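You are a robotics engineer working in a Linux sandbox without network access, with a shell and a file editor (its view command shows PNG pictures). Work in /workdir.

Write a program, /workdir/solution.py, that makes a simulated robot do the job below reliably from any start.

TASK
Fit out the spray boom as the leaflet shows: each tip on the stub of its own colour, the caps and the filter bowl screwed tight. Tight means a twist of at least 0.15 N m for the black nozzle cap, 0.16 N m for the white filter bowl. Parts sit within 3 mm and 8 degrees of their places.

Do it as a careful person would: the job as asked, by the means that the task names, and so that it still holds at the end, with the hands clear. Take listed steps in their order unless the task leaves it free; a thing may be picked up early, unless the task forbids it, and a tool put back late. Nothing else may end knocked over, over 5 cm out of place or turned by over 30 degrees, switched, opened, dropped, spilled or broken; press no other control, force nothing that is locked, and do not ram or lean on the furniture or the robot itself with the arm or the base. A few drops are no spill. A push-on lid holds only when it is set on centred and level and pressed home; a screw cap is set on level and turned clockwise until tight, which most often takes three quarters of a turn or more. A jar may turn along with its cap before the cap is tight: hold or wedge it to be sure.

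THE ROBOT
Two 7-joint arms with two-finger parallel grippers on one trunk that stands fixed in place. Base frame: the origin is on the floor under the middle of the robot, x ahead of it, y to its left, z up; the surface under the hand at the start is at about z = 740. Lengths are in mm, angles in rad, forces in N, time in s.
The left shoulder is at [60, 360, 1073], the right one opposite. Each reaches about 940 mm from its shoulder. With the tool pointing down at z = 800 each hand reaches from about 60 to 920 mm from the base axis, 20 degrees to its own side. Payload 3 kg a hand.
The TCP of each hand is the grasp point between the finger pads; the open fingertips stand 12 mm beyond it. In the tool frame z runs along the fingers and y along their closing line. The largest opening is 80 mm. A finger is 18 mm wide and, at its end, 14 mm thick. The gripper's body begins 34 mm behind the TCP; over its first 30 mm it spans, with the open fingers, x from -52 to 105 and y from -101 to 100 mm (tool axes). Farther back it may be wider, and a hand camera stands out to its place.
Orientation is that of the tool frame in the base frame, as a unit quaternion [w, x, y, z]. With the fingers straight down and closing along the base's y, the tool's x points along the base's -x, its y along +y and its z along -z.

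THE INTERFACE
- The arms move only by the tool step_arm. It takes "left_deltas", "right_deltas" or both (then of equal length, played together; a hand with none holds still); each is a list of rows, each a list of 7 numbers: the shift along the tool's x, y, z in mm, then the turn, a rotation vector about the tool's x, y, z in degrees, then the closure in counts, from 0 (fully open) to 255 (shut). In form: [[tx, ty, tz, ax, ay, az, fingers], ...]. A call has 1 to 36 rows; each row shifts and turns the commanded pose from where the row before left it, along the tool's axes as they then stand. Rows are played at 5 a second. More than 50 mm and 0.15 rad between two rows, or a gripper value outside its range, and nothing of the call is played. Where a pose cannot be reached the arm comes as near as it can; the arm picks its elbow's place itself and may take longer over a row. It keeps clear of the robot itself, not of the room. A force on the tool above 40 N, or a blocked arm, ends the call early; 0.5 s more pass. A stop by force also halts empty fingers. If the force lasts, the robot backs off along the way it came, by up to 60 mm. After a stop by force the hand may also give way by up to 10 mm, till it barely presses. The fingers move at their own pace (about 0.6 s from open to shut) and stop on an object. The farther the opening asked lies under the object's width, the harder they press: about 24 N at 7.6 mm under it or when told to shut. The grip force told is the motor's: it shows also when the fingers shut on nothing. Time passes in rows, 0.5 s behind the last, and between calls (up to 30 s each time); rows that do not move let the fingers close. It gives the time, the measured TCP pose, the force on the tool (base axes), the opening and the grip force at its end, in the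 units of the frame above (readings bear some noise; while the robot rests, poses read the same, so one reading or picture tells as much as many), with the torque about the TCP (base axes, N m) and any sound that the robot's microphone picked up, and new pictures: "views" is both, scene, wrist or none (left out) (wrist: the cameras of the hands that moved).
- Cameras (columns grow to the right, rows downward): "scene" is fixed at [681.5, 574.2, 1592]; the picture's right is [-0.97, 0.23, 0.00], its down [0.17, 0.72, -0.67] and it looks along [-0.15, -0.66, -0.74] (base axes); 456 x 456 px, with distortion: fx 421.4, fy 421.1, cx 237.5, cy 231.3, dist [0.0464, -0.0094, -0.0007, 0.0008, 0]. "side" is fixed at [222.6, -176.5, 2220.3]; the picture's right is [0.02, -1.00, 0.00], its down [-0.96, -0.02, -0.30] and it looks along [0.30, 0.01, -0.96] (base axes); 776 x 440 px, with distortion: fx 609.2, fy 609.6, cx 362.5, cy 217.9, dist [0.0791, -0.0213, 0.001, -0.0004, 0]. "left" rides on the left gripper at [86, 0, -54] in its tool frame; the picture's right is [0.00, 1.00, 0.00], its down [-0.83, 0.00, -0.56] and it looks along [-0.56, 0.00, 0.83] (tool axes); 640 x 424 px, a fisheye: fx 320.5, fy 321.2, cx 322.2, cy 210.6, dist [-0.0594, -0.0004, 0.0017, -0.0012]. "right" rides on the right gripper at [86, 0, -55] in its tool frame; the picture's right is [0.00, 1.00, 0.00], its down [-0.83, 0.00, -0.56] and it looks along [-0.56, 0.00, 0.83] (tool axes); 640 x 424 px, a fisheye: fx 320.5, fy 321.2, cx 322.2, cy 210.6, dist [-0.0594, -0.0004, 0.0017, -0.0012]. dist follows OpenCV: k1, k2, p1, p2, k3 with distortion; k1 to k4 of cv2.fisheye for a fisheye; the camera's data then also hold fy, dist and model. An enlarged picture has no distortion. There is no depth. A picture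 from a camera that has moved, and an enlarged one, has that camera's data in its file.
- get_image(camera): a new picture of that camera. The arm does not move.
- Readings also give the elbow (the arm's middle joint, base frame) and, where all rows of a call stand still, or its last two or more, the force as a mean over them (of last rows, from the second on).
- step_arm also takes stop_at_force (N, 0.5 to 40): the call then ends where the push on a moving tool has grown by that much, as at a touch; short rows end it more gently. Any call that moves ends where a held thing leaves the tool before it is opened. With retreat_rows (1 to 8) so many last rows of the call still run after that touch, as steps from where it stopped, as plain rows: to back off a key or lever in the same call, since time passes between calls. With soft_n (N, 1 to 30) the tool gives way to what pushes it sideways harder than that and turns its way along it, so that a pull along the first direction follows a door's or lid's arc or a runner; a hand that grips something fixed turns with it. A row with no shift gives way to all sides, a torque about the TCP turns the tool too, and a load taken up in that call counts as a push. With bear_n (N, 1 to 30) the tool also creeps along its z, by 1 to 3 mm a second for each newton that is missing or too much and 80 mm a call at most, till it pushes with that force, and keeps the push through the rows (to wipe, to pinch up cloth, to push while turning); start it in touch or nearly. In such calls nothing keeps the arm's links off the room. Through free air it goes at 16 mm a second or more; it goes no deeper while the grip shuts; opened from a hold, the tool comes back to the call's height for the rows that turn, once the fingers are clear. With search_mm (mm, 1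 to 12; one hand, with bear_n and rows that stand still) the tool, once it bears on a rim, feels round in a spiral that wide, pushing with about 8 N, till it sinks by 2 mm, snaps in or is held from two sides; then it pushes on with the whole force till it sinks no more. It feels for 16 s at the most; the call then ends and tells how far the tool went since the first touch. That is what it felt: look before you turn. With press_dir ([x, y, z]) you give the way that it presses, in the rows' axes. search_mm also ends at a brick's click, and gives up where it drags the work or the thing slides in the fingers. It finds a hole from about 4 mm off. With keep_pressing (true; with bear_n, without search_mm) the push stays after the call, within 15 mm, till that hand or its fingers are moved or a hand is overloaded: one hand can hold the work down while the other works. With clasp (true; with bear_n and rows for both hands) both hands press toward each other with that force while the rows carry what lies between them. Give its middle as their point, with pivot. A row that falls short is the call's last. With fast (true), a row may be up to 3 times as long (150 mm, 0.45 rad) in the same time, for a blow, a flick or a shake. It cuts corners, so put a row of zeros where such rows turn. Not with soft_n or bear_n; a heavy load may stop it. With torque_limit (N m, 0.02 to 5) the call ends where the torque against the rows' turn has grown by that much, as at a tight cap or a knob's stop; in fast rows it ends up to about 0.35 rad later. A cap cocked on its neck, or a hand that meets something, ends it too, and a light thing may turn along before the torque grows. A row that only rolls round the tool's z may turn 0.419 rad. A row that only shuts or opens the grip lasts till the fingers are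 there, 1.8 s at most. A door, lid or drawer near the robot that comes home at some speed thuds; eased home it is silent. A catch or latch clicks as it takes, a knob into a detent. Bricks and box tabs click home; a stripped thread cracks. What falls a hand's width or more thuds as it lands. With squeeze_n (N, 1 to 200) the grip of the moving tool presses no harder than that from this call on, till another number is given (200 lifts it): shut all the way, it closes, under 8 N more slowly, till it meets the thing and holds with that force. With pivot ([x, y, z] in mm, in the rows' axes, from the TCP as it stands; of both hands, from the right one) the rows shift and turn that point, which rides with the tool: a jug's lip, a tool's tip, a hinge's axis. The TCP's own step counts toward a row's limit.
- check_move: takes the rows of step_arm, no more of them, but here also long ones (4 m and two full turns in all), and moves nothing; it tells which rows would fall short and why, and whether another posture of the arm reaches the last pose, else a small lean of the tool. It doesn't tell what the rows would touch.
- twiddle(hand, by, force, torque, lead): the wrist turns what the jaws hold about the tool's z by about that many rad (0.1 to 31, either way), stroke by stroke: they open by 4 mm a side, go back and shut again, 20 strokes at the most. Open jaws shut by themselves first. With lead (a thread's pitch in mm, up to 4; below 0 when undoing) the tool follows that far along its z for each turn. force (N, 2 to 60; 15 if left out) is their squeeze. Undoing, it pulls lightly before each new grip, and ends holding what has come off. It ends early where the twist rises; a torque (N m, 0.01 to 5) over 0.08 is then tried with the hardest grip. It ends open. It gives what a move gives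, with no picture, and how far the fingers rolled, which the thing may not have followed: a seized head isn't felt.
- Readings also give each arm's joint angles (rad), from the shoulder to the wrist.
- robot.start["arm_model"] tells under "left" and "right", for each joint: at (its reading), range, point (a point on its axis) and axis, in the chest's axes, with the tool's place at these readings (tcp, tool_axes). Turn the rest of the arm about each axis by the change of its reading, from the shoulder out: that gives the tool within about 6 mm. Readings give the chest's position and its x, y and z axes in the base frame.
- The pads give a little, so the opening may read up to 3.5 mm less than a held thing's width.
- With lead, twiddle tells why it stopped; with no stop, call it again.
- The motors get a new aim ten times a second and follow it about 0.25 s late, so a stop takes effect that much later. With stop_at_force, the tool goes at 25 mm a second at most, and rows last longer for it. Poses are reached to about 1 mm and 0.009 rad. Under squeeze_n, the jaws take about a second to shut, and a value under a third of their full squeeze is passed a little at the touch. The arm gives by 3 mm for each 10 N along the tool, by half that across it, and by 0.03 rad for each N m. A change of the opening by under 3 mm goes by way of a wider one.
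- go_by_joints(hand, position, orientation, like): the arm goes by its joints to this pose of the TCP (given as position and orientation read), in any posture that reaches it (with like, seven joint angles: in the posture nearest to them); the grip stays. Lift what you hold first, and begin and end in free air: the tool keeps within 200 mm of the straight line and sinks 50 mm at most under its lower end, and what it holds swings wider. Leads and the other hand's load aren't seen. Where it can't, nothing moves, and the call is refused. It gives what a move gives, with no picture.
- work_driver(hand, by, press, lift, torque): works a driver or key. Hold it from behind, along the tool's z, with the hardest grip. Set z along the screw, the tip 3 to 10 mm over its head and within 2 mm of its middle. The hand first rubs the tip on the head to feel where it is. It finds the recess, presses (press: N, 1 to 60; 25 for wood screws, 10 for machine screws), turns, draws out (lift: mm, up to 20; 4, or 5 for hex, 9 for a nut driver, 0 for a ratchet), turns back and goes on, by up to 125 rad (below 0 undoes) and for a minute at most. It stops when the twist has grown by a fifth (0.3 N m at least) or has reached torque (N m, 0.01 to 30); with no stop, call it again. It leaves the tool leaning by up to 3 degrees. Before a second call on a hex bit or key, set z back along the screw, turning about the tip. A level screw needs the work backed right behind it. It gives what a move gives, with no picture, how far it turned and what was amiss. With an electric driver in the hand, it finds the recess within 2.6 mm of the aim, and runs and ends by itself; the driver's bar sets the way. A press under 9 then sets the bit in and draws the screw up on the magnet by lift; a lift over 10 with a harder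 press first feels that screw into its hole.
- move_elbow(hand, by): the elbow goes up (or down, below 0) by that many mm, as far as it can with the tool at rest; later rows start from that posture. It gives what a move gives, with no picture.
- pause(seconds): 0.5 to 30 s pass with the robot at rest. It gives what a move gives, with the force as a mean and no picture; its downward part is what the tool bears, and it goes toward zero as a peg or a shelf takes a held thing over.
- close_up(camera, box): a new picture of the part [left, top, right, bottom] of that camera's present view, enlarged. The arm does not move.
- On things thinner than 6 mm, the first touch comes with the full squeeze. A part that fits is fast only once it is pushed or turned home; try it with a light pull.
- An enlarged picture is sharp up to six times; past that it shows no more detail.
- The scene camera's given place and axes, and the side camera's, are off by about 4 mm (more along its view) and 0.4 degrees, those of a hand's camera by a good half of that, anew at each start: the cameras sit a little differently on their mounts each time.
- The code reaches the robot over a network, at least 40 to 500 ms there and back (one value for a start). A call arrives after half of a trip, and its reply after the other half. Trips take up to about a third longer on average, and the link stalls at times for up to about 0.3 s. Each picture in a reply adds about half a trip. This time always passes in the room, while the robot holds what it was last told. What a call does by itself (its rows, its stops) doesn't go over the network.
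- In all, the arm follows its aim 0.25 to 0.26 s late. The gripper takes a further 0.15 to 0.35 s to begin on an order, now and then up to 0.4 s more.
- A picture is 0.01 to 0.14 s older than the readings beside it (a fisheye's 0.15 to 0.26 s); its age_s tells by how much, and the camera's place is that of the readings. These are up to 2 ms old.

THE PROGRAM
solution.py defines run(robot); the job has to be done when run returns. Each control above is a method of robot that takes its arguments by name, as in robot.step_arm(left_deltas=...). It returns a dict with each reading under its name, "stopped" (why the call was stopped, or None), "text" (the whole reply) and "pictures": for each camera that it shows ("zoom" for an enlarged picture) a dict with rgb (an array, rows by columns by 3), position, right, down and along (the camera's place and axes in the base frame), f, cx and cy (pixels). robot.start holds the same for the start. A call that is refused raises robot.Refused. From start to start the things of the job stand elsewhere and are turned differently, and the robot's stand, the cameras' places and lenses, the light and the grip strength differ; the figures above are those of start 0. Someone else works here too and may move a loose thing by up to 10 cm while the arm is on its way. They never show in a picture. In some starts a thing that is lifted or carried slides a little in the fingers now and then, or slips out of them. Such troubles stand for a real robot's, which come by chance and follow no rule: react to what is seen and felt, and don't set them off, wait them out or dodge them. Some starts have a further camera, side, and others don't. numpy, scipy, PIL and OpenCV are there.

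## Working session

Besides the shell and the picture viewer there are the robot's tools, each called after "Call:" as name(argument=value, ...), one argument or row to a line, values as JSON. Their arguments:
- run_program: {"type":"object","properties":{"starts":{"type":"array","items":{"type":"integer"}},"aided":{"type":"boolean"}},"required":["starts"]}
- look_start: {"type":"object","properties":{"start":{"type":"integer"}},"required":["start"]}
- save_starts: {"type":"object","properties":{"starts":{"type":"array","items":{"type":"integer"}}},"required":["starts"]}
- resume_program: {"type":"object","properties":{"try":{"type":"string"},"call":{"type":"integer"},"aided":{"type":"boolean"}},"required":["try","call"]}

Start 0 reads:
clock: 0.0
left_position: [534.1, 117.7, 1034.5]
left_orientation: [0.0, 0.0, 1.0, 0.0]
left_force: [-0.9, 0.2, 0.2]
left_ft_torque: [0.01, -0.01, 0.02]
left_opening: 80.2
left_grip_force: 0.0
left_joint angles: [0.37, -0.005, 0.103, 2.175, 0.0, 0.972, 0.473]
left_elbow: [133.1, 325.0, 1390.4]
right_position: [551.2, -391.8, 1024.8]
right_orientation: [0.0, 0.0, 1.0, 0.0]
right_force: [-0.8, 0.2, -0.1]
right_ft_torque: [-0.02, 0.0, 0.04]
right_opening: 80.0
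right_grip_force: 0.0
right_joint angles: [-0.082, -0.108, 0.016, 2.323, 0.002, 0.927, -0.068]
right_elbow: [109.1, -362.0, 1397.5]
chest position: [-0.0, 0.1, 1072.7]
chest axes: [[1.0, 0.0004, 0.0], [-0.0004, 1.0, 0.0], [0.0, 0.0, 1.0]]
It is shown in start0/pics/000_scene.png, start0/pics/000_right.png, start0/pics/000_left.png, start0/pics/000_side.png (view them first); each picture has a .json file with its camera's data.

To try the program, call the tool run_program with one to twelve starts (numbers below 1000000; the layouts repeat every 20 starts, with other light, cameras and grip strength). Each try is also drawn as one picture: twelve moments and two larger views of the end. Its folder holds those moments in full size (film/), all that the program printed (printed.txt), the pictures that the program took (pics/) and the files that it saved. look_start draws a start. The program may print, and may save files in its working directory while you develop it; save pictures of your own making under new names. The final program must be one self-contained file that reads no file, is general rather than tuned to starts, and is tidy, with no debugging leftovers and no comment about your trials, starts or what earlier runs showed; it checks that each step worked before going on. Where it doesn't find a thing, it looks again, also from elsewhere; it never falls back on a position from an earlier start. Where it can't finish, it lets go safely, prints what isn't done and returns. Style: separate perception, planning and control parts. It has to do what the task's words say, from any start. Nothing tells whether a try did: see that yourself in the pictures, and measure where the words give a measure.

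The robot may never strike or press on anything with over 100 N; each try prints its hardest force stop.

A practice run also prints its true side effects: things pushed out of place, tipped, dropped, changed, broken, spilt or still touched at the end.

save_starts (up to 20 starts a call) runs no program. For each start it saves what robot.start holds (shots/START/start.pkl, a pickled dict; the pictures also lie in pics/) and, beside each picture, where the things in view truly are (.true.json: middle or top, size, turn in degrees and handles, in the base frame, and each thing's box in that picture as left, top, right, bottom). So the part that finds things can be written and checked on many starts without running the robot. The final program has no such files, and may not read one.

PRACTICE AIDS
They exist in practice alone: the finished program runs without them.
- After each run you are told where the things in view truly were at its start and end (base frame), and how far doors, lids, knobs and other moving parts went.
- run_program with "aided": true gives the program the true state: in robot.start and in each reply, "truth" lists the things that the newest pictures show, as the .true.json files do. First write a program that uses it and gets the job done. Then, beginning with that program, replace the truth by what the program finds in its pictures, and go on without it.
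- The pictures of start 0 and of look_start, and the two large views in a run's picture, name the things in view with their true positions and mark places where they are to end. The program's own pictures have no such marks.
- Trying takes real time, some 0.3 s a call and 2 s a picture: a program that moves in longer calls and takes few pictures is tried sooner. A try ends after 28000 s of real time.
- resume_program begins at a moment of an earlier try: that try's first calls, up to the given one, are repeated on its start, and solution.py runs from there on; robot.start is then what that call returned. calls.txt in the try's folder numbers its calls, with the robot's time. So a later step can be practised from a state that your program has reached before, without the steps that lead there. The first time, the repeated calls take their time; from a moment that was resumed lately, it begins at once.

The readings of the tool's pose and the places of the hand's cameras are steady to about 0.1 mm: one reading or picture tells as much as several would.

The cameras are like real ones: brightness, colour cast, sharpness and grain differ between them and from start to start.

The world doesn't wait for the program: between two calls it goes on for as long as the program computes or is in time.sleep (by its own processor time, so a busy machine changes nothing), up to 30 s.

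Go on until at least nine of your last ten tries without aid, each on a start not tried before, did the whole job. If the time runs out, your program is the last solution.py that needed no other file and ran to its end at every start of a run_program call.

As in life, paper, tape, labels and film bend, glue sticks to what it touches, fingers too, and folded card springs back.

```bash
cd /workdir; ls -laR . | head -60; cat start0/pics/*.json; nproc; free -g; python3 -c "import cv2, scipy, numpy; print(cv2.__version__, scipy.__version__, numpy.__version__)"
```

```text
.:
total 16
drwxr-xr-x  4 agent agent 4096 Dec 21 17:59 .
drwxr-xr-x 22 root  root  4096 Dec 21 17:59 ..
drwxr-xr-x  2 agent agent 4096 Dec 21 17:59 pics
drwxr-xr-x  3 agent agent 4096 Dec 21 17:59 start0

./pics:
total 8
drwxr-xr-x 2 agent agent 4096 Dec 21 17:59 .
drwxr-xr-x 4 agent agent 4096 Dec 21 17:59 ..

./start0:
total 12
drwxr-xr-x 3 agent agent 4096 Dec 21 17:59 .
drwxr-xr-x 4 agent agent 4096 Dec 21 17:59 ..
drwxr-xr-x 2 agent agent 4096 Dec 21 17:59 pics

./start0/pics:
total 1392
drwxr-xr-x 2 agent agent   4096 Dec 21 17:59 .
drwxr-xr-x 3 agent agent   4096 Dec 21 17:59 ..
-rw-r--r-- 1 agent agent    271 Jan  1  1970 000_left.json
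-rw-r--r-- 1 agent agent 348225 Jan  1  1970 000_left.png
-rw-r--r-- 1 agent agent    269 Jan  1  1970 000_right.json
-rw-r--r-- 1 agent agent 330483 Jan  1  1970 000_right.png
-rw-r--r-- 1 agent agent    274 Jan  1  1970 000_scene.json
-rw-r--r-- 1 agent agent 290450 Jan  1  1970 000_scene.png
-rw-r--r-- 1 agent agent    273 Jan  1  1970 000_side.json
-rw-r--r-- 1 agent agent 425261 Jan  1  1970 000_side.png
{"position": [448.1, 117.8, 1089.0], "right": [-0.0021, 1.0, 0.0004], "down": [0.8269, 0.0014, 0.5624], "along": [0.5624, 0.0014, -0.8269], "f": 320.5, "cx": 322.2, "cy": 210.6, "fy": 321.2, "dist": [-0.0594, -0.0004, 0.0017, -0.0012], "model": "fisheye", "age_s": 0.246}{"position": [465.9, -391.8, 1079.9], "right": [-0.0022, 1.0, 0.0], "down": [0.8269, 0.0017, 0.5623], "along": [0.5623, 0.0012, -0.8269], "f": 320.5, "cx": 322.2, "cy": 210.6, "fy": 321.2, "dist": [-0.0594, -0.0004, 0.0017, -0.0012], "model": "fisheye", "age_s": 0.238}{"position": [681.5, 574.2, 1592.0], "right": [-0.9741, 0.2263, 0.0], "down": [0.1673, 0.7201, -0.6734], "along": [-0.1524, -0.6559, -0.7393], "f": 421.4, "cx": 237.5, "cy": 231.3, "fy": 421.1, "dist": [0.0464, -0.0094, -0.0007, 0.0008, 0], "model": "radial", "age_s": 0.09}{"position": [222.6, -176.5, 2220.3], "right": [0.022, -0.9998, 0.0], "down": [-0.9551, -0.021, -0.2955], "along": [0.2955, 0.0065, -0.9553], "f": 609.2, "cx": 362.5, "cy": 217.9, "fy": 609.6, "dist": [0.0791, -0.0213, 0.001, -0.0004, 0], "model": "radial", "age_s": 0.107}2
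               total        used        free      shared  buff/cache   available
Mem:               3           0           3           0           0           3
Swap:              0           0           0
4.12.0 1.16.1 2.3.5
```

View /workdir/start0/pics/000_scene.png

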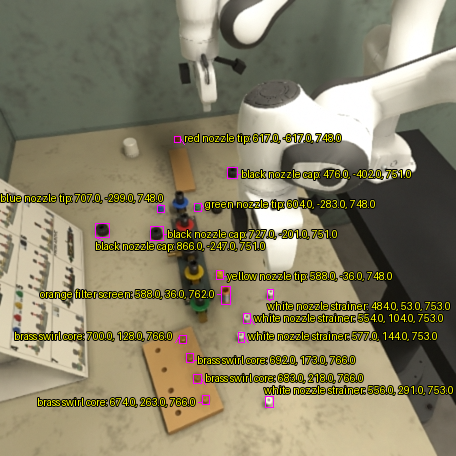

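View /workdir/start0/pics/000_right.png

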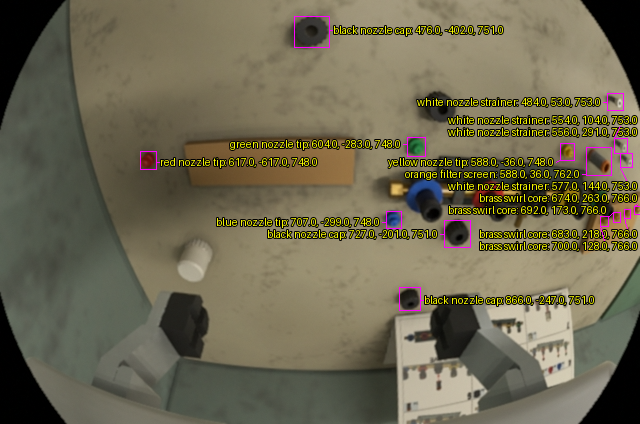

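View /workdir/start0/pics/000_left.png

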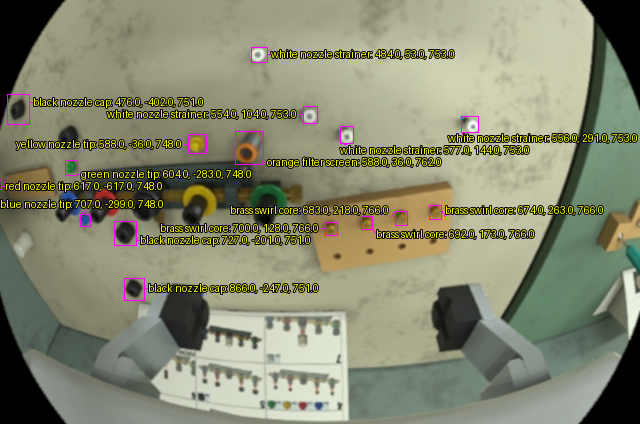

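View /workdir/start0/pics/000_side.png

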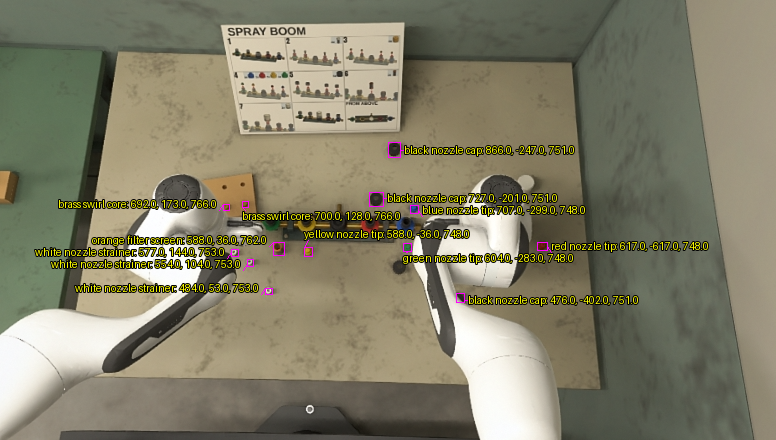

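Call:
save_starts(
  starts=[0,1,2,3,4,5,6,7,8,9,10,11,12,13,14,15,16,17,18,19],
)

```text
shots/0: start.pkl, pics/000_scene.true.json, pics/000_right.true.json, pics/000_left.true.json, pics/000_side.true.json
shots/1: start.pkl, pics/000_scene.true.json, pics/000_right.true.json, pics/000_left.true.json, pics/000_side.true.json
shots/2: start.pkl, pics/000_scene.true.json, pics/000_right.true.json, pics/000_left.true.json, pics/000_side.true.json
shots/3: start.pkl, pics/000_scene.true.json, pics/000_right.true.json, pics/000_left.true.json, pics/000_side.true.json
shots/4: start.pkl, pics/000_scene.true.json, pics/000_right.true.json, pics/000_left.true.json, pics/000_side.true.json
shots/5: start.pkl, pics/000_scene.true.json, pics/000_right.true.json, pics/000_left.true.json, pics/000_side.true.json
shots/6: start.pkl, pics/000_scene.true.json, pics/000_right.true.json, pics/000_left.true.json, pics/000_side.true.json
shots/7: start.pkl, pics/000_scene.true.json, pics/000_right.true.json, pics/000_left.true.json, pics/000_side.true.json
shots/8: start.pkl, pics/000_scene.true.json, pics/000_right.true.json, pics/000_left.true.json, pics/000_side.true.json
shots/9: start.pkl, pics/000_scene.true.json, pics/000_right.true.json, pics/000_left.true.json, pics/000_side.true.json
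shots/10: start.pkl, pics/000_scene.true.json, pics/000_right.true.json, pics/000_left.true.json, pics/000_side.true.json
shots/11: start.pkl, pics/000_scene.true.json, pics/000_right.true.json, pics/000_left.true.json, pics/000_side.true.json
shots/12: start.pkl, pics/000_scene.true.json, pics/000_right.true.json, pics/000_left.true.json, pics/000_side.true.json
shots/13: start.pkl, pics/000_scene.true.json, pics/000_right.true.json, pics/000_left.true.json, pics/000_side.true.json
shots/14: start.pkl, pics/000_scene.true.json, pics/000_right.true.json, pics/000_left.true.json, pics/000_side.true.json
shots/15: start.pkl, pics/000_scene.true.json, pics/000_right.true.json, pics/000_left.true.json, pics/000_side.true.json
shots/16: start.pkl, pics/000_scene.true.json, pics/000_right.true.json, pics/000_left.true.json, pics/000_side.true.json
shots/17: start.pkl, pics/000_scene.true.json, pics/000_right.true.json, pics/000_left.true.json, pics/000_side.true.json
shots/18: start.pkl, pics/000_scene.true.json, pics/000_right.true.json, pics/000_left.true.json, pics/000_side.true.json
shots/19: start.pkl, pics/000_scene.true.json, pics/000_right.true.json, pics/000_left.true.json, pics/000_side.true.json
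```

Call:
look_start(
  start=1,
)

```text
clock: 0.0
left_position: [595.2, 285.6, 1041.2]
left_orientation: [0.0, 0.0, 1.0, 0.0]
left_force: [0.4, -0.2, -0.4]
left_ft_torque: [-0.01, -0.01, 0.0]
left_opening: 79.8
left_grip_force: 0.1
left_joint angles: [0.103, 0.009, 0.035, 2.138, 0.0, 0.995, 0.14]
left_elbow: [144.9, 348.9, 1387.4]
right_position: [610.6, -237.0, 1114.7]
right_orientation: [0.0, 0.0, 1.0, 0.0]
right_force: [0.3, 0.2, 0.1]
right_ft_torque: [0.04, 0.0, 0.01]
right_opening: 79.8
right_grip_force: 0.0
right_joint angles: [0.134, 0.019, 0.086, 1.93, -0.002, 1.19, 0.22]
right_elbow: [146.3, -341.0, 1386.3]
chest position: [0.2, -0.1, 1073.0]
chest axes: [[1.0, 0.0004, 0.0], [-0.0004, 1.0, 0.0], [0.0, 0.0, 1.0]]
pictures: runs/002_start1/pics/000_scene.png, runs/002_start1/pics/000_right.png, runs/002_start1/pics/000_left.png, runs/002_start1/pics/000_side.png
```

```bash
cd /workdir; python3 -c "
import pickle,json
d=pickle.load(open('shots/0/start.pkl','rb'))
for k,v in d.items():
    if k=='pictures':
        for c,p in v.items(): print(c,{a:(b if a!='rgb' else b.shape) for a,b in p.items()})
    else: print(k,repr(v)[:2500])
"; for f in shots/0/pics/*.true.json; do echo $f; cat $f; echo; done; ls shots/0 shots/0/pics; ls -R runs
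```

```text
stopped None
text 'clock: 0.0\nleft_position: [534.1, 117.7, 1034.5]\nleft_orientation: [0.0, 0.0, 1.0, 0.0]\nleft_force: [-0.9, 0.2, 0.2]\nleft_ft_torque: [0.01, -0.01, 0.02]\nleft_opening: 80.2\nleft_grip_force: 0.0\nleft_joint angles: [0.37, -0.005, 0.103, 2.175, 0.0, 0.972, 0.473]\nleft_elbow: [133.1, 325.0, 1390.4]\nright_position: [551.2, -391.8, 1024.8]\nright_orientation: [0.0, 0.0, 1.0, 0.0]\nright_force: [-0.8, 0.2, -0.1]\nright_ft_torque: [-0.02, 0.0, 0.04]\nright_opening: 80.0\nright_grip_force: 0.0\nright_joint angles: [-0.082, -0.108, 0.016, 2.323, 0.002, 0.927, -0.068]\nright_elbow: [109.1, -362.0, 1397.5]\nchest position: [-0.0, 0.1, 1072.7]\nchest axes: [[1.0, 0.0004, 0.0], [-0.0004, 1.0, 0.0], [0.0, 0.0, 1.0]]'
clock 0.0
left_position [534.1, 117.7, 1034.5]
left_orientation [0.0, 0.0, 1.0, 0.0]
left_force [-0.9, 0.2, 0.2]
left_ft_torque [0.01, -0.01, 0.02]
left_opening 80.2
left_grip_force 0.0
left_joint angles [0.37, -0.005, 0.103, 2.175, 0.0, 0.972, 0.473]
left_elbow [133.1, 325.0, 1390.4]
right_position [551.2, -391.8, 1024.8]
right_orientation [0.0, 0.0, 1.0, 0.0]
right_force [-0.8, 0.2, -0.1]
right_ft_torque [-0.02, 0.0, 0.04]
right_opening 80.0
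right_grip_force 0.0
right_joint angles [-0.082, -0.108, 0.016, 2.323, 0.002, 0.927, -0.068]
right_elbow [109.1, -362.0, 1397.5]
chest position [-0.0, 0.1, 1072.7]
chest axes [[1.0, 0.0004, 0.0], [-0.0004, 1.0, 0.0], [0.0, 0.0, 1.0]]
scene {'position': array([ 681.5,  574.2, 1592. ]), 'right': array([-0.9741,  0.2263,  0.    ]), 'down': array([ 0.1673,  0.7201, -0.6734]), 'along': array([-0.1524, -0.6559, -0.7393]), 'f': 421.4, 'cx': 237.5, 'cy': 231.3, 'fy': 421.1, 'dist': array([ 0.0464, -0.0094, -0.0007,  0.0008,  0.    ]), 'model': 'radial', 'age_s': 0.09, 'rgb': (456, 456, 3)}
right {'position': array([ 465.9, -391.8, 1079.9]), 'right': array([-0.0022,  1.    ,  0.    ]), 'down': array([0.8269, 0.0017, 0.5623]), 'along': array([ 0.5623,  0.0012, -0.8269]), 'f': 320.5, 'cx': 322.2, 'cy': 210.6, 'fy': 321.2, 'dist': array([-0.0594, -0.0004,  0.0017, -0.0012]), 'model': 'fisheye', 'age_s': 0.238, 'rgb': (424, 640, 3)}
left {'position': array([ 448.1,  117.8, 1089. ]), 'right': array([-2.1e-03,  1.0e+00,  4.0e-04]), 'down': array([0.8269, 0.0014, 0.5624]), 'along': array([ 0.5624,  0.0014, -0.8269]), 'f': 320.5, 'cx': 322.2, 'cy': 210.6, 'fy': 321.2, 'dist': array([-0.0594, -0.0004,  0.0017, -0.0012]), 'model': 'fisheye', 'age_s': 0.246, 'rgb': (424, 640, 3)}
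side {'position': array([ 222.6, -176.5, 2220.3]), 'right': array([ 0.022 , -0.9998,  0.    ]), 'down': array([-0.9551, -0.021 , -0.2955]), 'along': array([ 0.2955,  0.0065, -0.9553]), 'f': 609.2, 'cx': 362.5, 'cy': 217.9, 'fy': 609.6, 'dist': array([ 0.0791, -0.0213,  0.001 , -0.0004,  0.    ]), 'model': 'radial', 'age_s': 0.107, 'rgb': (440, 776, 3)}
arm_model {'left': {'at': [0.37018, -0.00576, 0.10263, 2.17485, 0.0007, 0.9725, 0.47281], 'range': [[-2.86234, 2.86234], [-1.72788, 1.72788], [-2.86234, 2.86234], [0.10472, 3.03687], [-2.86234, 2.86234], [-0.57596, 3.12414], [-3.64774, 2.07694]], 'point': [[60.0, 360.0, 0.0], [60.0, 360.0, 0.0], [58.3, 360.7, 316.0], [131.8, 323.1, 316.5], [455.7, 157.5, 168.4], [455.7, 157.5, 168.4], [534.0, 117.5, 61.4]], 'axis': [[0.0, 0.0, -1.0], [0.3618, 0.9323, 0.0], [0.0054, -0.0021, -1.0], [0.4554, 0.8903, 0.0006], [-0.7358, 0.376, 0.5632], [0.455, 0.8905, 0.0001], [-0.0001, 0.0, 1.0]], 'slides': [False, False, False, False, False, False, False], 'tcp': [534.0, 117.5, -38.6], 'tool_axes': [[-1.0, -0.0004, -0.0001], [-0.0004, 1.0, 0.0], [0.0001, 0.0, -1.0]]}, 'right': {'at': [-0.08168, -0.10891, 0.01623, 2.32356, 0.00209, 0.92694, -0.0672], 'range': [[-2.86234, 2.86234], [-1.72788, 1.72788], [-2.86234, 2.86234], [0.10472, 3.03687], [-2.86234, 2.86234], [-0.57596, 3.12414], [-3.64774, 2.07694]], 'point': [[60.0, -360.0, 0.0], [60.0, -360.0, 0.0], [25.7, -357.2, 314.1], [107.6, -362.5, 323.1], [463.5, -386.2, 158.6], [463.5, -386.2, 158.6], [551.3, -392.0, 51.6]], 'axis': [[0.0, 0.0, 1.0], [0.0815, 0.9967, 0.0], [-0.1084, 0.0089, 0.9941], [0.0654, 0.9979, -0.0018], [0.7981, -0.0534, -0.6002], [0.0667, 0.9978, 0.0], [0.0001, -0.0001, -1.0]], 'slides': [False, False, False, False, False, False, False], 'tcp': [551.3, -392.0, -48.4], 'tool_axes':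 [[-1.0, -0.0005, -0.0001], [-0.0005, 1.0, -0.0001], [0.0001, -0.0001, -1.0]]}}
shots/0/pics/000_left.true.json
{"time_s": 0.0, "things": [{"name": "white nozzle strainer", "centre": [556.0, 291.0, 753.0], "size": [14.0, 14.0, 26.0], "yaw": -171.0, "tilt": 0, "foot_top_z": [740.0, 766.0], "box": [461, 116, 478, 132]}, {"name": "brass swirl core", "centre": [674.0, 263.0, 766.0], "size": [14.0, 14.0, 12.0], "yaw": -79.0, "tilt": 0, "foot_top_z": [760.0, 772.0], "box": [429, 205, 441, 219]}, {"name": "green nozzle tip", "centre": [604.0, -283.0, 748.0], "size": [19.0, 19.0, 17.0], "yaw": 124.0, "tilt": 0, "foot_top_z": [740.0, 757.0], "box": [65, 160, 77, 175]}, {"name": "white nozzle strainer", "centre": [554.0, 104.0, 753.0], "size": [14.0, 14.0, 26.0], "yaw": 9.0, "tilt": 0, "foot_top_z": [740.0, 766.0], "box": [303, 106, 317, 123]}, {"name": "brass swirl core", "centre": [683.0, 218.0, 766.0], "size": [14.0, 14.0, 12.0], "yaw": -79.0, "tilt": 0, "foot_top_z": [760.0, 772.0], "box": [395, 211, 407, 225]}, {"name": "yellow nozzle tip", "centre": [588.0, -36.0, 748.0], "size": [19.0, 19.0, 17.0], "yaw": 121.0, "tilt": 0, "foot_top_z": [740.0, 757.0], "box": [188, 134, 206, 153]}, {"name": "white nozzle strainer", "centre": [484.0, 53.0, 753.0], "size": [14.0, 14.0, 26.0], "yaw": -52.0, "tilt": 0, "foot_top_z": [740.0, 766.0], "box": [251, 47, 267, 62]}, {"name": "brass swirl core", "centre": [692.0, 173.0, 766.0], "size": [14.0, 14.0, 12.0], "yaw": -79.0, "tilt": 0, "foot_top_z": [760.0, 772.0], "box": [361, 216, 372, 229]}, {"name": "red nozzle tip", "centre": [617.0, -617.0, 748.0], "size": [19.0, 19.0, 17.0], "yaw": -71.0, "tilt": 0, "foot_top_z": [740.0, 757.0], "box": [-6, 179, 1, 189]}, {"name": "white nozzle strainer", "centre": [577.0, 144.0, 753.0], "size": [14.0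, 14.0, 26.0], "yaw": -161.0, "tilt": 0, "foot_top_z": [740.0, 766.0], "box": [340, 126, 353, 143]}, {"name": "brass swirl core", "centre": [700.0, 128.0, 766.0], "size": [14.0, 14.0, 12.0], "yaw": -79.0, "tilt": 0, "foot_top_z": [760.0, 772.0], "box": [325, 222, 337, 235]}, {"name": "blue nozzle tip", "centre": [707.0, -299.0, 748.0], "size": [19.0, 19.0, 17.0], "yaw": -74.0, "tilt": 0, "foot_top_z": [740.0, 757.0], "box": [80, 214, 90, 226]}, {"name": "orange filter screen", "centre": [588.0, 36.0, 762.0], "size": [22.0, 21.0, 44.0], "yaw": -105.0, "tilt": 0, "foot_top_z": [740.0, 784.0], "box": [235, 131, 263, 164]}, {"name": "black nozzle cap", "centre": [727.0, -201.0, 751.0], "size": [32.0, 32.0, 22.0], "yaw": 145.0, "tilt": 0, "foot_top_z": [740.0, 762.0], "box": [114, 221, 136, 245]}, {"name": "black nozzle cap", "centre": [476.0, -402.0, 751.0], "size": [32.0, 32.0, 22.0], "yaw": -101.0, "tilt": 0, "foot_top_z": [740.0, 762.0], "box": [7, 94, 29, 124]}, {"name": "black nozzle cap", "centre": [866.0, -247.0, 751.0], "size": [32.0, 32.0, 22.0], "yaw": -99.0, "tilt": 0, "foot_top_z": [740.0, 762.0], "box": [124, 278, 144, 300]}]}
shots/0/pics/000_right.true.json
{"time_s": 0.0, "things": [{"name": "white nozzle strainer", "centre": [556.0, 291.0, 753.0], "size": [14.0, 14.0, 26.0], "yaw": -171.0, "tilt": 0, "foot_top_z": [740.0, 766.0], "box": [650, 153, 655, 163]}, {"name": "brass swirl core", "centre": [674.0, 263.0, 766.0], "size": [14.0, 14.0, 12.0], "yaw": -79.0, "tilt": 0, "foot_top_z": [760.0, 772.0], "box": [634, 206, 640, 214]}, {"name": "green nozzle tip", "centre": [604.0, -283.0, 748.0], "size": [19.0, 19.0, 17.0], "yaw": 124.0, "tilt": 0, "foot_top_z": [740.0, 757.0], "box": [407, 137, 425, 156]}, {"name": "white nozzle strainer", "centre": [554.0, 104.0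, 753.0], "size": [14.0, 14.0, 26.0], "yaw": 9.0, "tilt": 0, "foot_top_z": [740.0, 766.0], "box": [614, 138, 627, 153]}, {"name": "brass swirl core", "centre": [683.0, 218.0, 766.0], "size": [14.0, 14.0, 12.0], "yaw": -79.0, "tilt": 0, "foot_top_z": [760.0, 772.0], "box": [624, 209, 630, 218]}, {"name": "yellow nozzle tip", "centre": [588.0, -36.0, 748.0], "size": [19.0, 19.0, 17.0], "yaw": 121.0, "tilt": 0, "foot_top_z": [740.0, 757.0], "box": [560, 143, 574, 160]}, {"name": "white nozzle strainer", "centre": [484.0, 53.0, 753.0], "size": [14.0, 14.0, 26.0], "yaw": -52.0, "tilt": 0, "foot_top_z": [740.0, 766.0], "box": [607, 93, 623, 110]}, {"name": "brass swirl core", "centre": [692.0, 173.0, 766.0], "size": [14.0, 14.0, 12.0], "yaw": -79.0, "tilt": 0, "foot_top_z": [760.0, 772.0], "box": [613, 212, 620, 222]}, {"name": "red nozzle tip", "centre": [617.0, -617.0, 748.0], "size": [19.0, 19.0, 17.0], "yaw": -71.0, "tilt": 0, "foot_top_z": [740.0, 757.0], "box": [140, 151, 156, 169]}, {"name": "white nozzle strainer", "centre": [577.0, 144.0, 753.0], "size": [14.0, 14.0, 26.0], "yaw": -161.0, "tilt": 0, "foot_top_z": [740.0, 766.0], "box": [620, 153, 632, 167]}, {"name": "brass swirl core", "centre": [700.0, 128.0, 766.0], "size": [14.0, 14.0, 12.0], "yaw": -79.0, "tilt": 0, "foot_top_z": [760.0, 772.0], "box": [600, 216, 608, 226]}, {"name": "blue nozzle tip", "centre": [707.0, -299.0, 748.0], "size": [19.0, 19.0, 17.0], "yaw": -74.0, "tilt": 0, "foot_top_z": [740.0, 757.0], "box": [386, 211, 401, 228]}, {"name": "orange filter screen", "centre": [588.0, 36.0, 762.0], "size": [22.0, 21.0, 44.0], "yaw": -105.0, "tilt": 0, "foot_top_z": [740.0, 784.0], "box": [586, 147, 611, 175]}, {"name": "black nozzle cap", "centre": [727.0, -201.0, 751.0], "size": [32.0, 32.0, 22.0], "yaw":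 145.0, "tilt": 0, "foot_top_z": [740.0, 762.0], "box": [444, 220, 470, 247]}, {"name": "black nozzle cap", "centre": [476.0, -402.0, 751.0], "size": [32.0, 32.0, 22.0], "yaw": -101.0, "tilt": 0, "foot_top_z": [740.0, 762.0], "box": [294, 16, 329, 47]}, {"name": "black nozzle cap", "centre": [866.0, -247.0, 751.0], "size": [32.0, 32.0, 22.0], "yaw": -99.0, "tilt": 0, "foot_top_z": [740.0, 762.0], "box": [399, 287, 420, 310]}]}
shots/0/pics/000_scene.true.json
{"time_s": 0.0, "things": [{"name": "white nozzle strainer", "centre": [556.0, 291.0, 753.0], "size": [14.0, 14.0, 26.0], "yaw": -171.0, "tilt": 0, "foot_top_z": [740.0, 766.0], "box": [265, 396, 273, 407]}, {"name": "brass swirl core", "centre": [674.0, 263.0, 766.0], "size": [14.0, 14.0, 12.0], "yaw": -79.0, "tilt": 0, "foot_top_z": [760.0, 772.0], "box": [202, 395, 209, 404]}, {"name": "green nozzle tip", "centre": [604.0, -283.0, 748.0], "size": [19.0, 19.0, 17.0], "yaw": 124.0, "tilt": 0, "foot_top_z": [740.0, 757.0], "box": [194, 203, 201, 211]}, {"name": "white nozzle strainer", "centre": [554.0, 104.0, 753.0], "size": [14.0, 14.0, 26.0], "yaw": 9.0, "tilt": 0, "foot_top_z": [740.0, 766.0], "box": [243, 313, 250, 323]}, {"name": "brass swirl core", "centre": [683.0, 218.0, 766.0], "size": [14.0, 14.0, 12.0], "yaw": -79.0, "tilt": 0, "foot_top_z": [760.0, 772.0], "box": [193, 374, 201, 383]}, {"name": "yellow nozzle tip", "centre": [588.0, -36.0, 748.0], "size": [19.0, 19.0, 17.0], "yaw": 121.0, "tilt": 0, "foot_top_z": [740.0, 757.0], "box": [216, 270, 223, 279]}, {"name": "white nozzle strainer", "centre": [484.0, 53.0, 753.0], "size": [14.0, 14.0, 26.0], "yaw": -52.0, "tilt": 0, "foot_top_z": [740.0, 766.0], "box": [267, 289, 273, 299]}, {"name": "brass swirl core", "centre": [692.0, 173.0, 766.0], "size":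 [14.0, 14.0, 12.0], "yaw": -79.0, "tilt": 0, "foot_top_z": [760.0, 772.0], "box": [186, 353, 193, 362]}, {"name": "red nozzle tip", "centre": [617.0, -617.0, 748.0], "size": [19.0, 19.0, 17.0], "yaw": -71.0, "tilt": 0, "foot_top_z": [740.0, 757.0], "box": [174, 136, 180, 142]}, {"name": "white nozzle strainer", "centre": [577.0, 144.0, 753.0], "size": [14.0, 14.0, 26.0], "yaw": -161.0, "tilt": 0, "foot_top_z": [740.0, 766.0], "box": [238, 332, 244, 342]}, {"name": "brass swirl core", "centre": [700.0, 128.0, 766.0], "size": [14.0, 14.0, 12.0], "yaw": -79.0, "tilt": 0, "foot_top_z": [760.0, 772.0], "box": [179, 335, 186, 343]}, {"name": "blue nozzle tip", "centre": [707.0, -299.0, 748.0], "size": [19.0, 19.0, 17.0], "yaw": -74.0, "tilt": 0, "foot_top_z": [740.0, 757.0], "box": [157, 205, 164, 212]}, {"name": "orange filter screen", "centre": [588.0, 36.0, 762.0], "size": [22.0, 21.0, 44.0], "yaw": -105.0, "tilt": 0, "foot_top_z": [740.0, 784.0], "box": [221, 286, 230, 304]}, {"name": "black nozzle cap", "centre": [727.0, -201.0, 751.0], "size": [32.0, 32.0, 22.0], "yaw": 145.0, "tilt": 0, "foot_top_z": [740.0, 762.0], "box": [150, 226, 163, 240]}, {"name": "black nozzle cap", "centre": [476.0, -402.0, 751.0], "size": [32.0, 32.0, 22.0], "yaw": -101.0, "tilt": 0, "foot_top_z": [740.0, 762.0], "box": [227, 167, 237, 178]}, {"name": "black nozzle cap", "centre": [866.0, -247.0, 751.0], "size": [32.0, 32.0, 22.0], "yaw": -99.0, "tilt": 0, "foot_top_z": [740.0, 762.0], "box": [95, 223, 109, 237]}]}
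shots/0/pics/000_side.true.json
{"time_s": 0.0, "things": [{"name": "white nozzle strainer", "centre": [556.0, 291.0, 753.0], "size": [14.0, 14.0, 26.0], "yaw": -171.0, "tilt": 0, "foot_top_z": [740.0, 766.0]}, {"name": "brass swirl core", "centre": [674.0, 263.0, 766.0], "size": [14.0, 14.0, 12.0], "yaw": -79.0, "tilt": 0, "foot_top_z": [760.0, 772.0]}, {"name": "green nozzle tip", "centre": [604.0, -283.0, 748.0], "size": [19.0, 19.0, 17.0], "yaw": 124.0, "tilt": 0, "foot_top_z": [740.0, 757.0], "box": [403, 243, 411, 251]}, {"name": "white nozzle strainer", "centre": [554.0, 104.0, 753.0], "size": [14.0, 14.0, 26.0], "yaw": 9.0, "tilt": 0, "foot_top_z": [740.0, 766.0], "box": [247, 259, 253, 266]}, {"name": "brass swirl core", "centre": [683.0, 218.0, 766.0], "size": [14.0, 14.0, 12.0], "yaw": -79.0, "tilt": 0, "foot_top_z": [760.0, 772.0]}, {"name": "yellow nozzle tip", "centre": [588.0, -36.0, 748.0], "size": [19.0, 19.0, 17.0], "yaw": 121.0, "tilt": 0, "foot_top_z": [740.0, 757.0], "box": [304, 247, 312, 256]}, {"name": "white nozzle strainer", "centre": [484.0, 53.0, 753.0], "size": [14.0, 14.0, 26.0], "yaw": -52.0, "tilt": 0, "foot_top_z": [740.0, 766.0], "box": [265, 288, 272, 294]}, {"name": "brass swirl core", "centre": [692.0, 173.0, 766.0], "size": [14.0, 14.0, 12.0], "yaw": -79.0, "tilt": 0, "foot_top_z": [760.0, 772.0], "box": [223, 204, 229, 210]}, {"name": "red nozzle tip", "centre": [617.0, -617.0, 748.0], "size": [19.0, 19.0, 17.0], "yaw": -71.0, "tilt": 0, "foot_top_z": [740.0, 757.0], "box": [537, 242, 547, 250]}, {"name": "white nozzle strainer", "centre": [577.0, 144.0, 753.0], "size": [14.0, 14.0, 26.0], "yaw": -161.0, "tilt": 0, "foot_top_z": [740.0, 766.0], "box": [231, 249, 238, 256]}, {"name": "brass swirl core", "centre": [700.0, 128.0, 766.0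], "size": [14.0, 14.0, 12.0], "yaw": -79.0, "tilt": 0, "foot_top_z": [760.0, 772.0], "box": [242, 201, 248, 207]}, {"name": "blue nozzle tip", "centre": [707.0, -299.0, 748.0], "size": [19.0, 19.0, 17.0], "yaw": -74.0, "tilt": 0, "foot_top_z": [740.0, 757.0], "box": [410, 205, 418, 213]}, {"name": "orange filter screen", "centre": [588.0, 36.0, 762.0], "size": [22.0, 21.0, 44.0], "yaw": -105.0, "tilt": 0, "foot_top_z": [740.0, 784.0], "box": [273, 242, 284, 255]}, {"name": "black nozzle cap", "centre": [727.0, -201.0, 751.0], "size": [32.0, 32.0, 22.0], "yaw": 145.0, "tilt": 0, "foot_top_z": [740.0, 762.0], "box": [369, 192, 383, 206]}, {"name": "black nozzle cap", "centre": [476.0, -402.0, 751.0], "size": [32.0, 32.0, 22.0], "yaw": -101.0, "tilt": 0, "foot_top_z": [740.0, 762.0], "box": [456, 293, 464, 302]}, {"name": "black nozzle cap", "centre": [866.0, -247.0, 751.0], "size": [32.0, 32.0, 22.0], "yaw": -99.0, "tilt": 0, "foot_top_z": [740.0, 762.0], "box": [388, 142, 400, 157]}]}
shots/0:
pics
start.pkl

shots/0/pics:
000_left.json
000_left.png
000_left.true.json
000_right.json
000_right.png
000_right.true.json
000_scene.json
000_scene.png
000_scene.true.json
000_side.json
000_side.png
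000_side.true.json
runs:
002_start1

runs/002_start1:
pics

runs/002_start1/pics:
000_left.json
000_left.png
000_right.json
000_right.png
000_scene.json
000_scene.png
000_side.json
000_side.png
```

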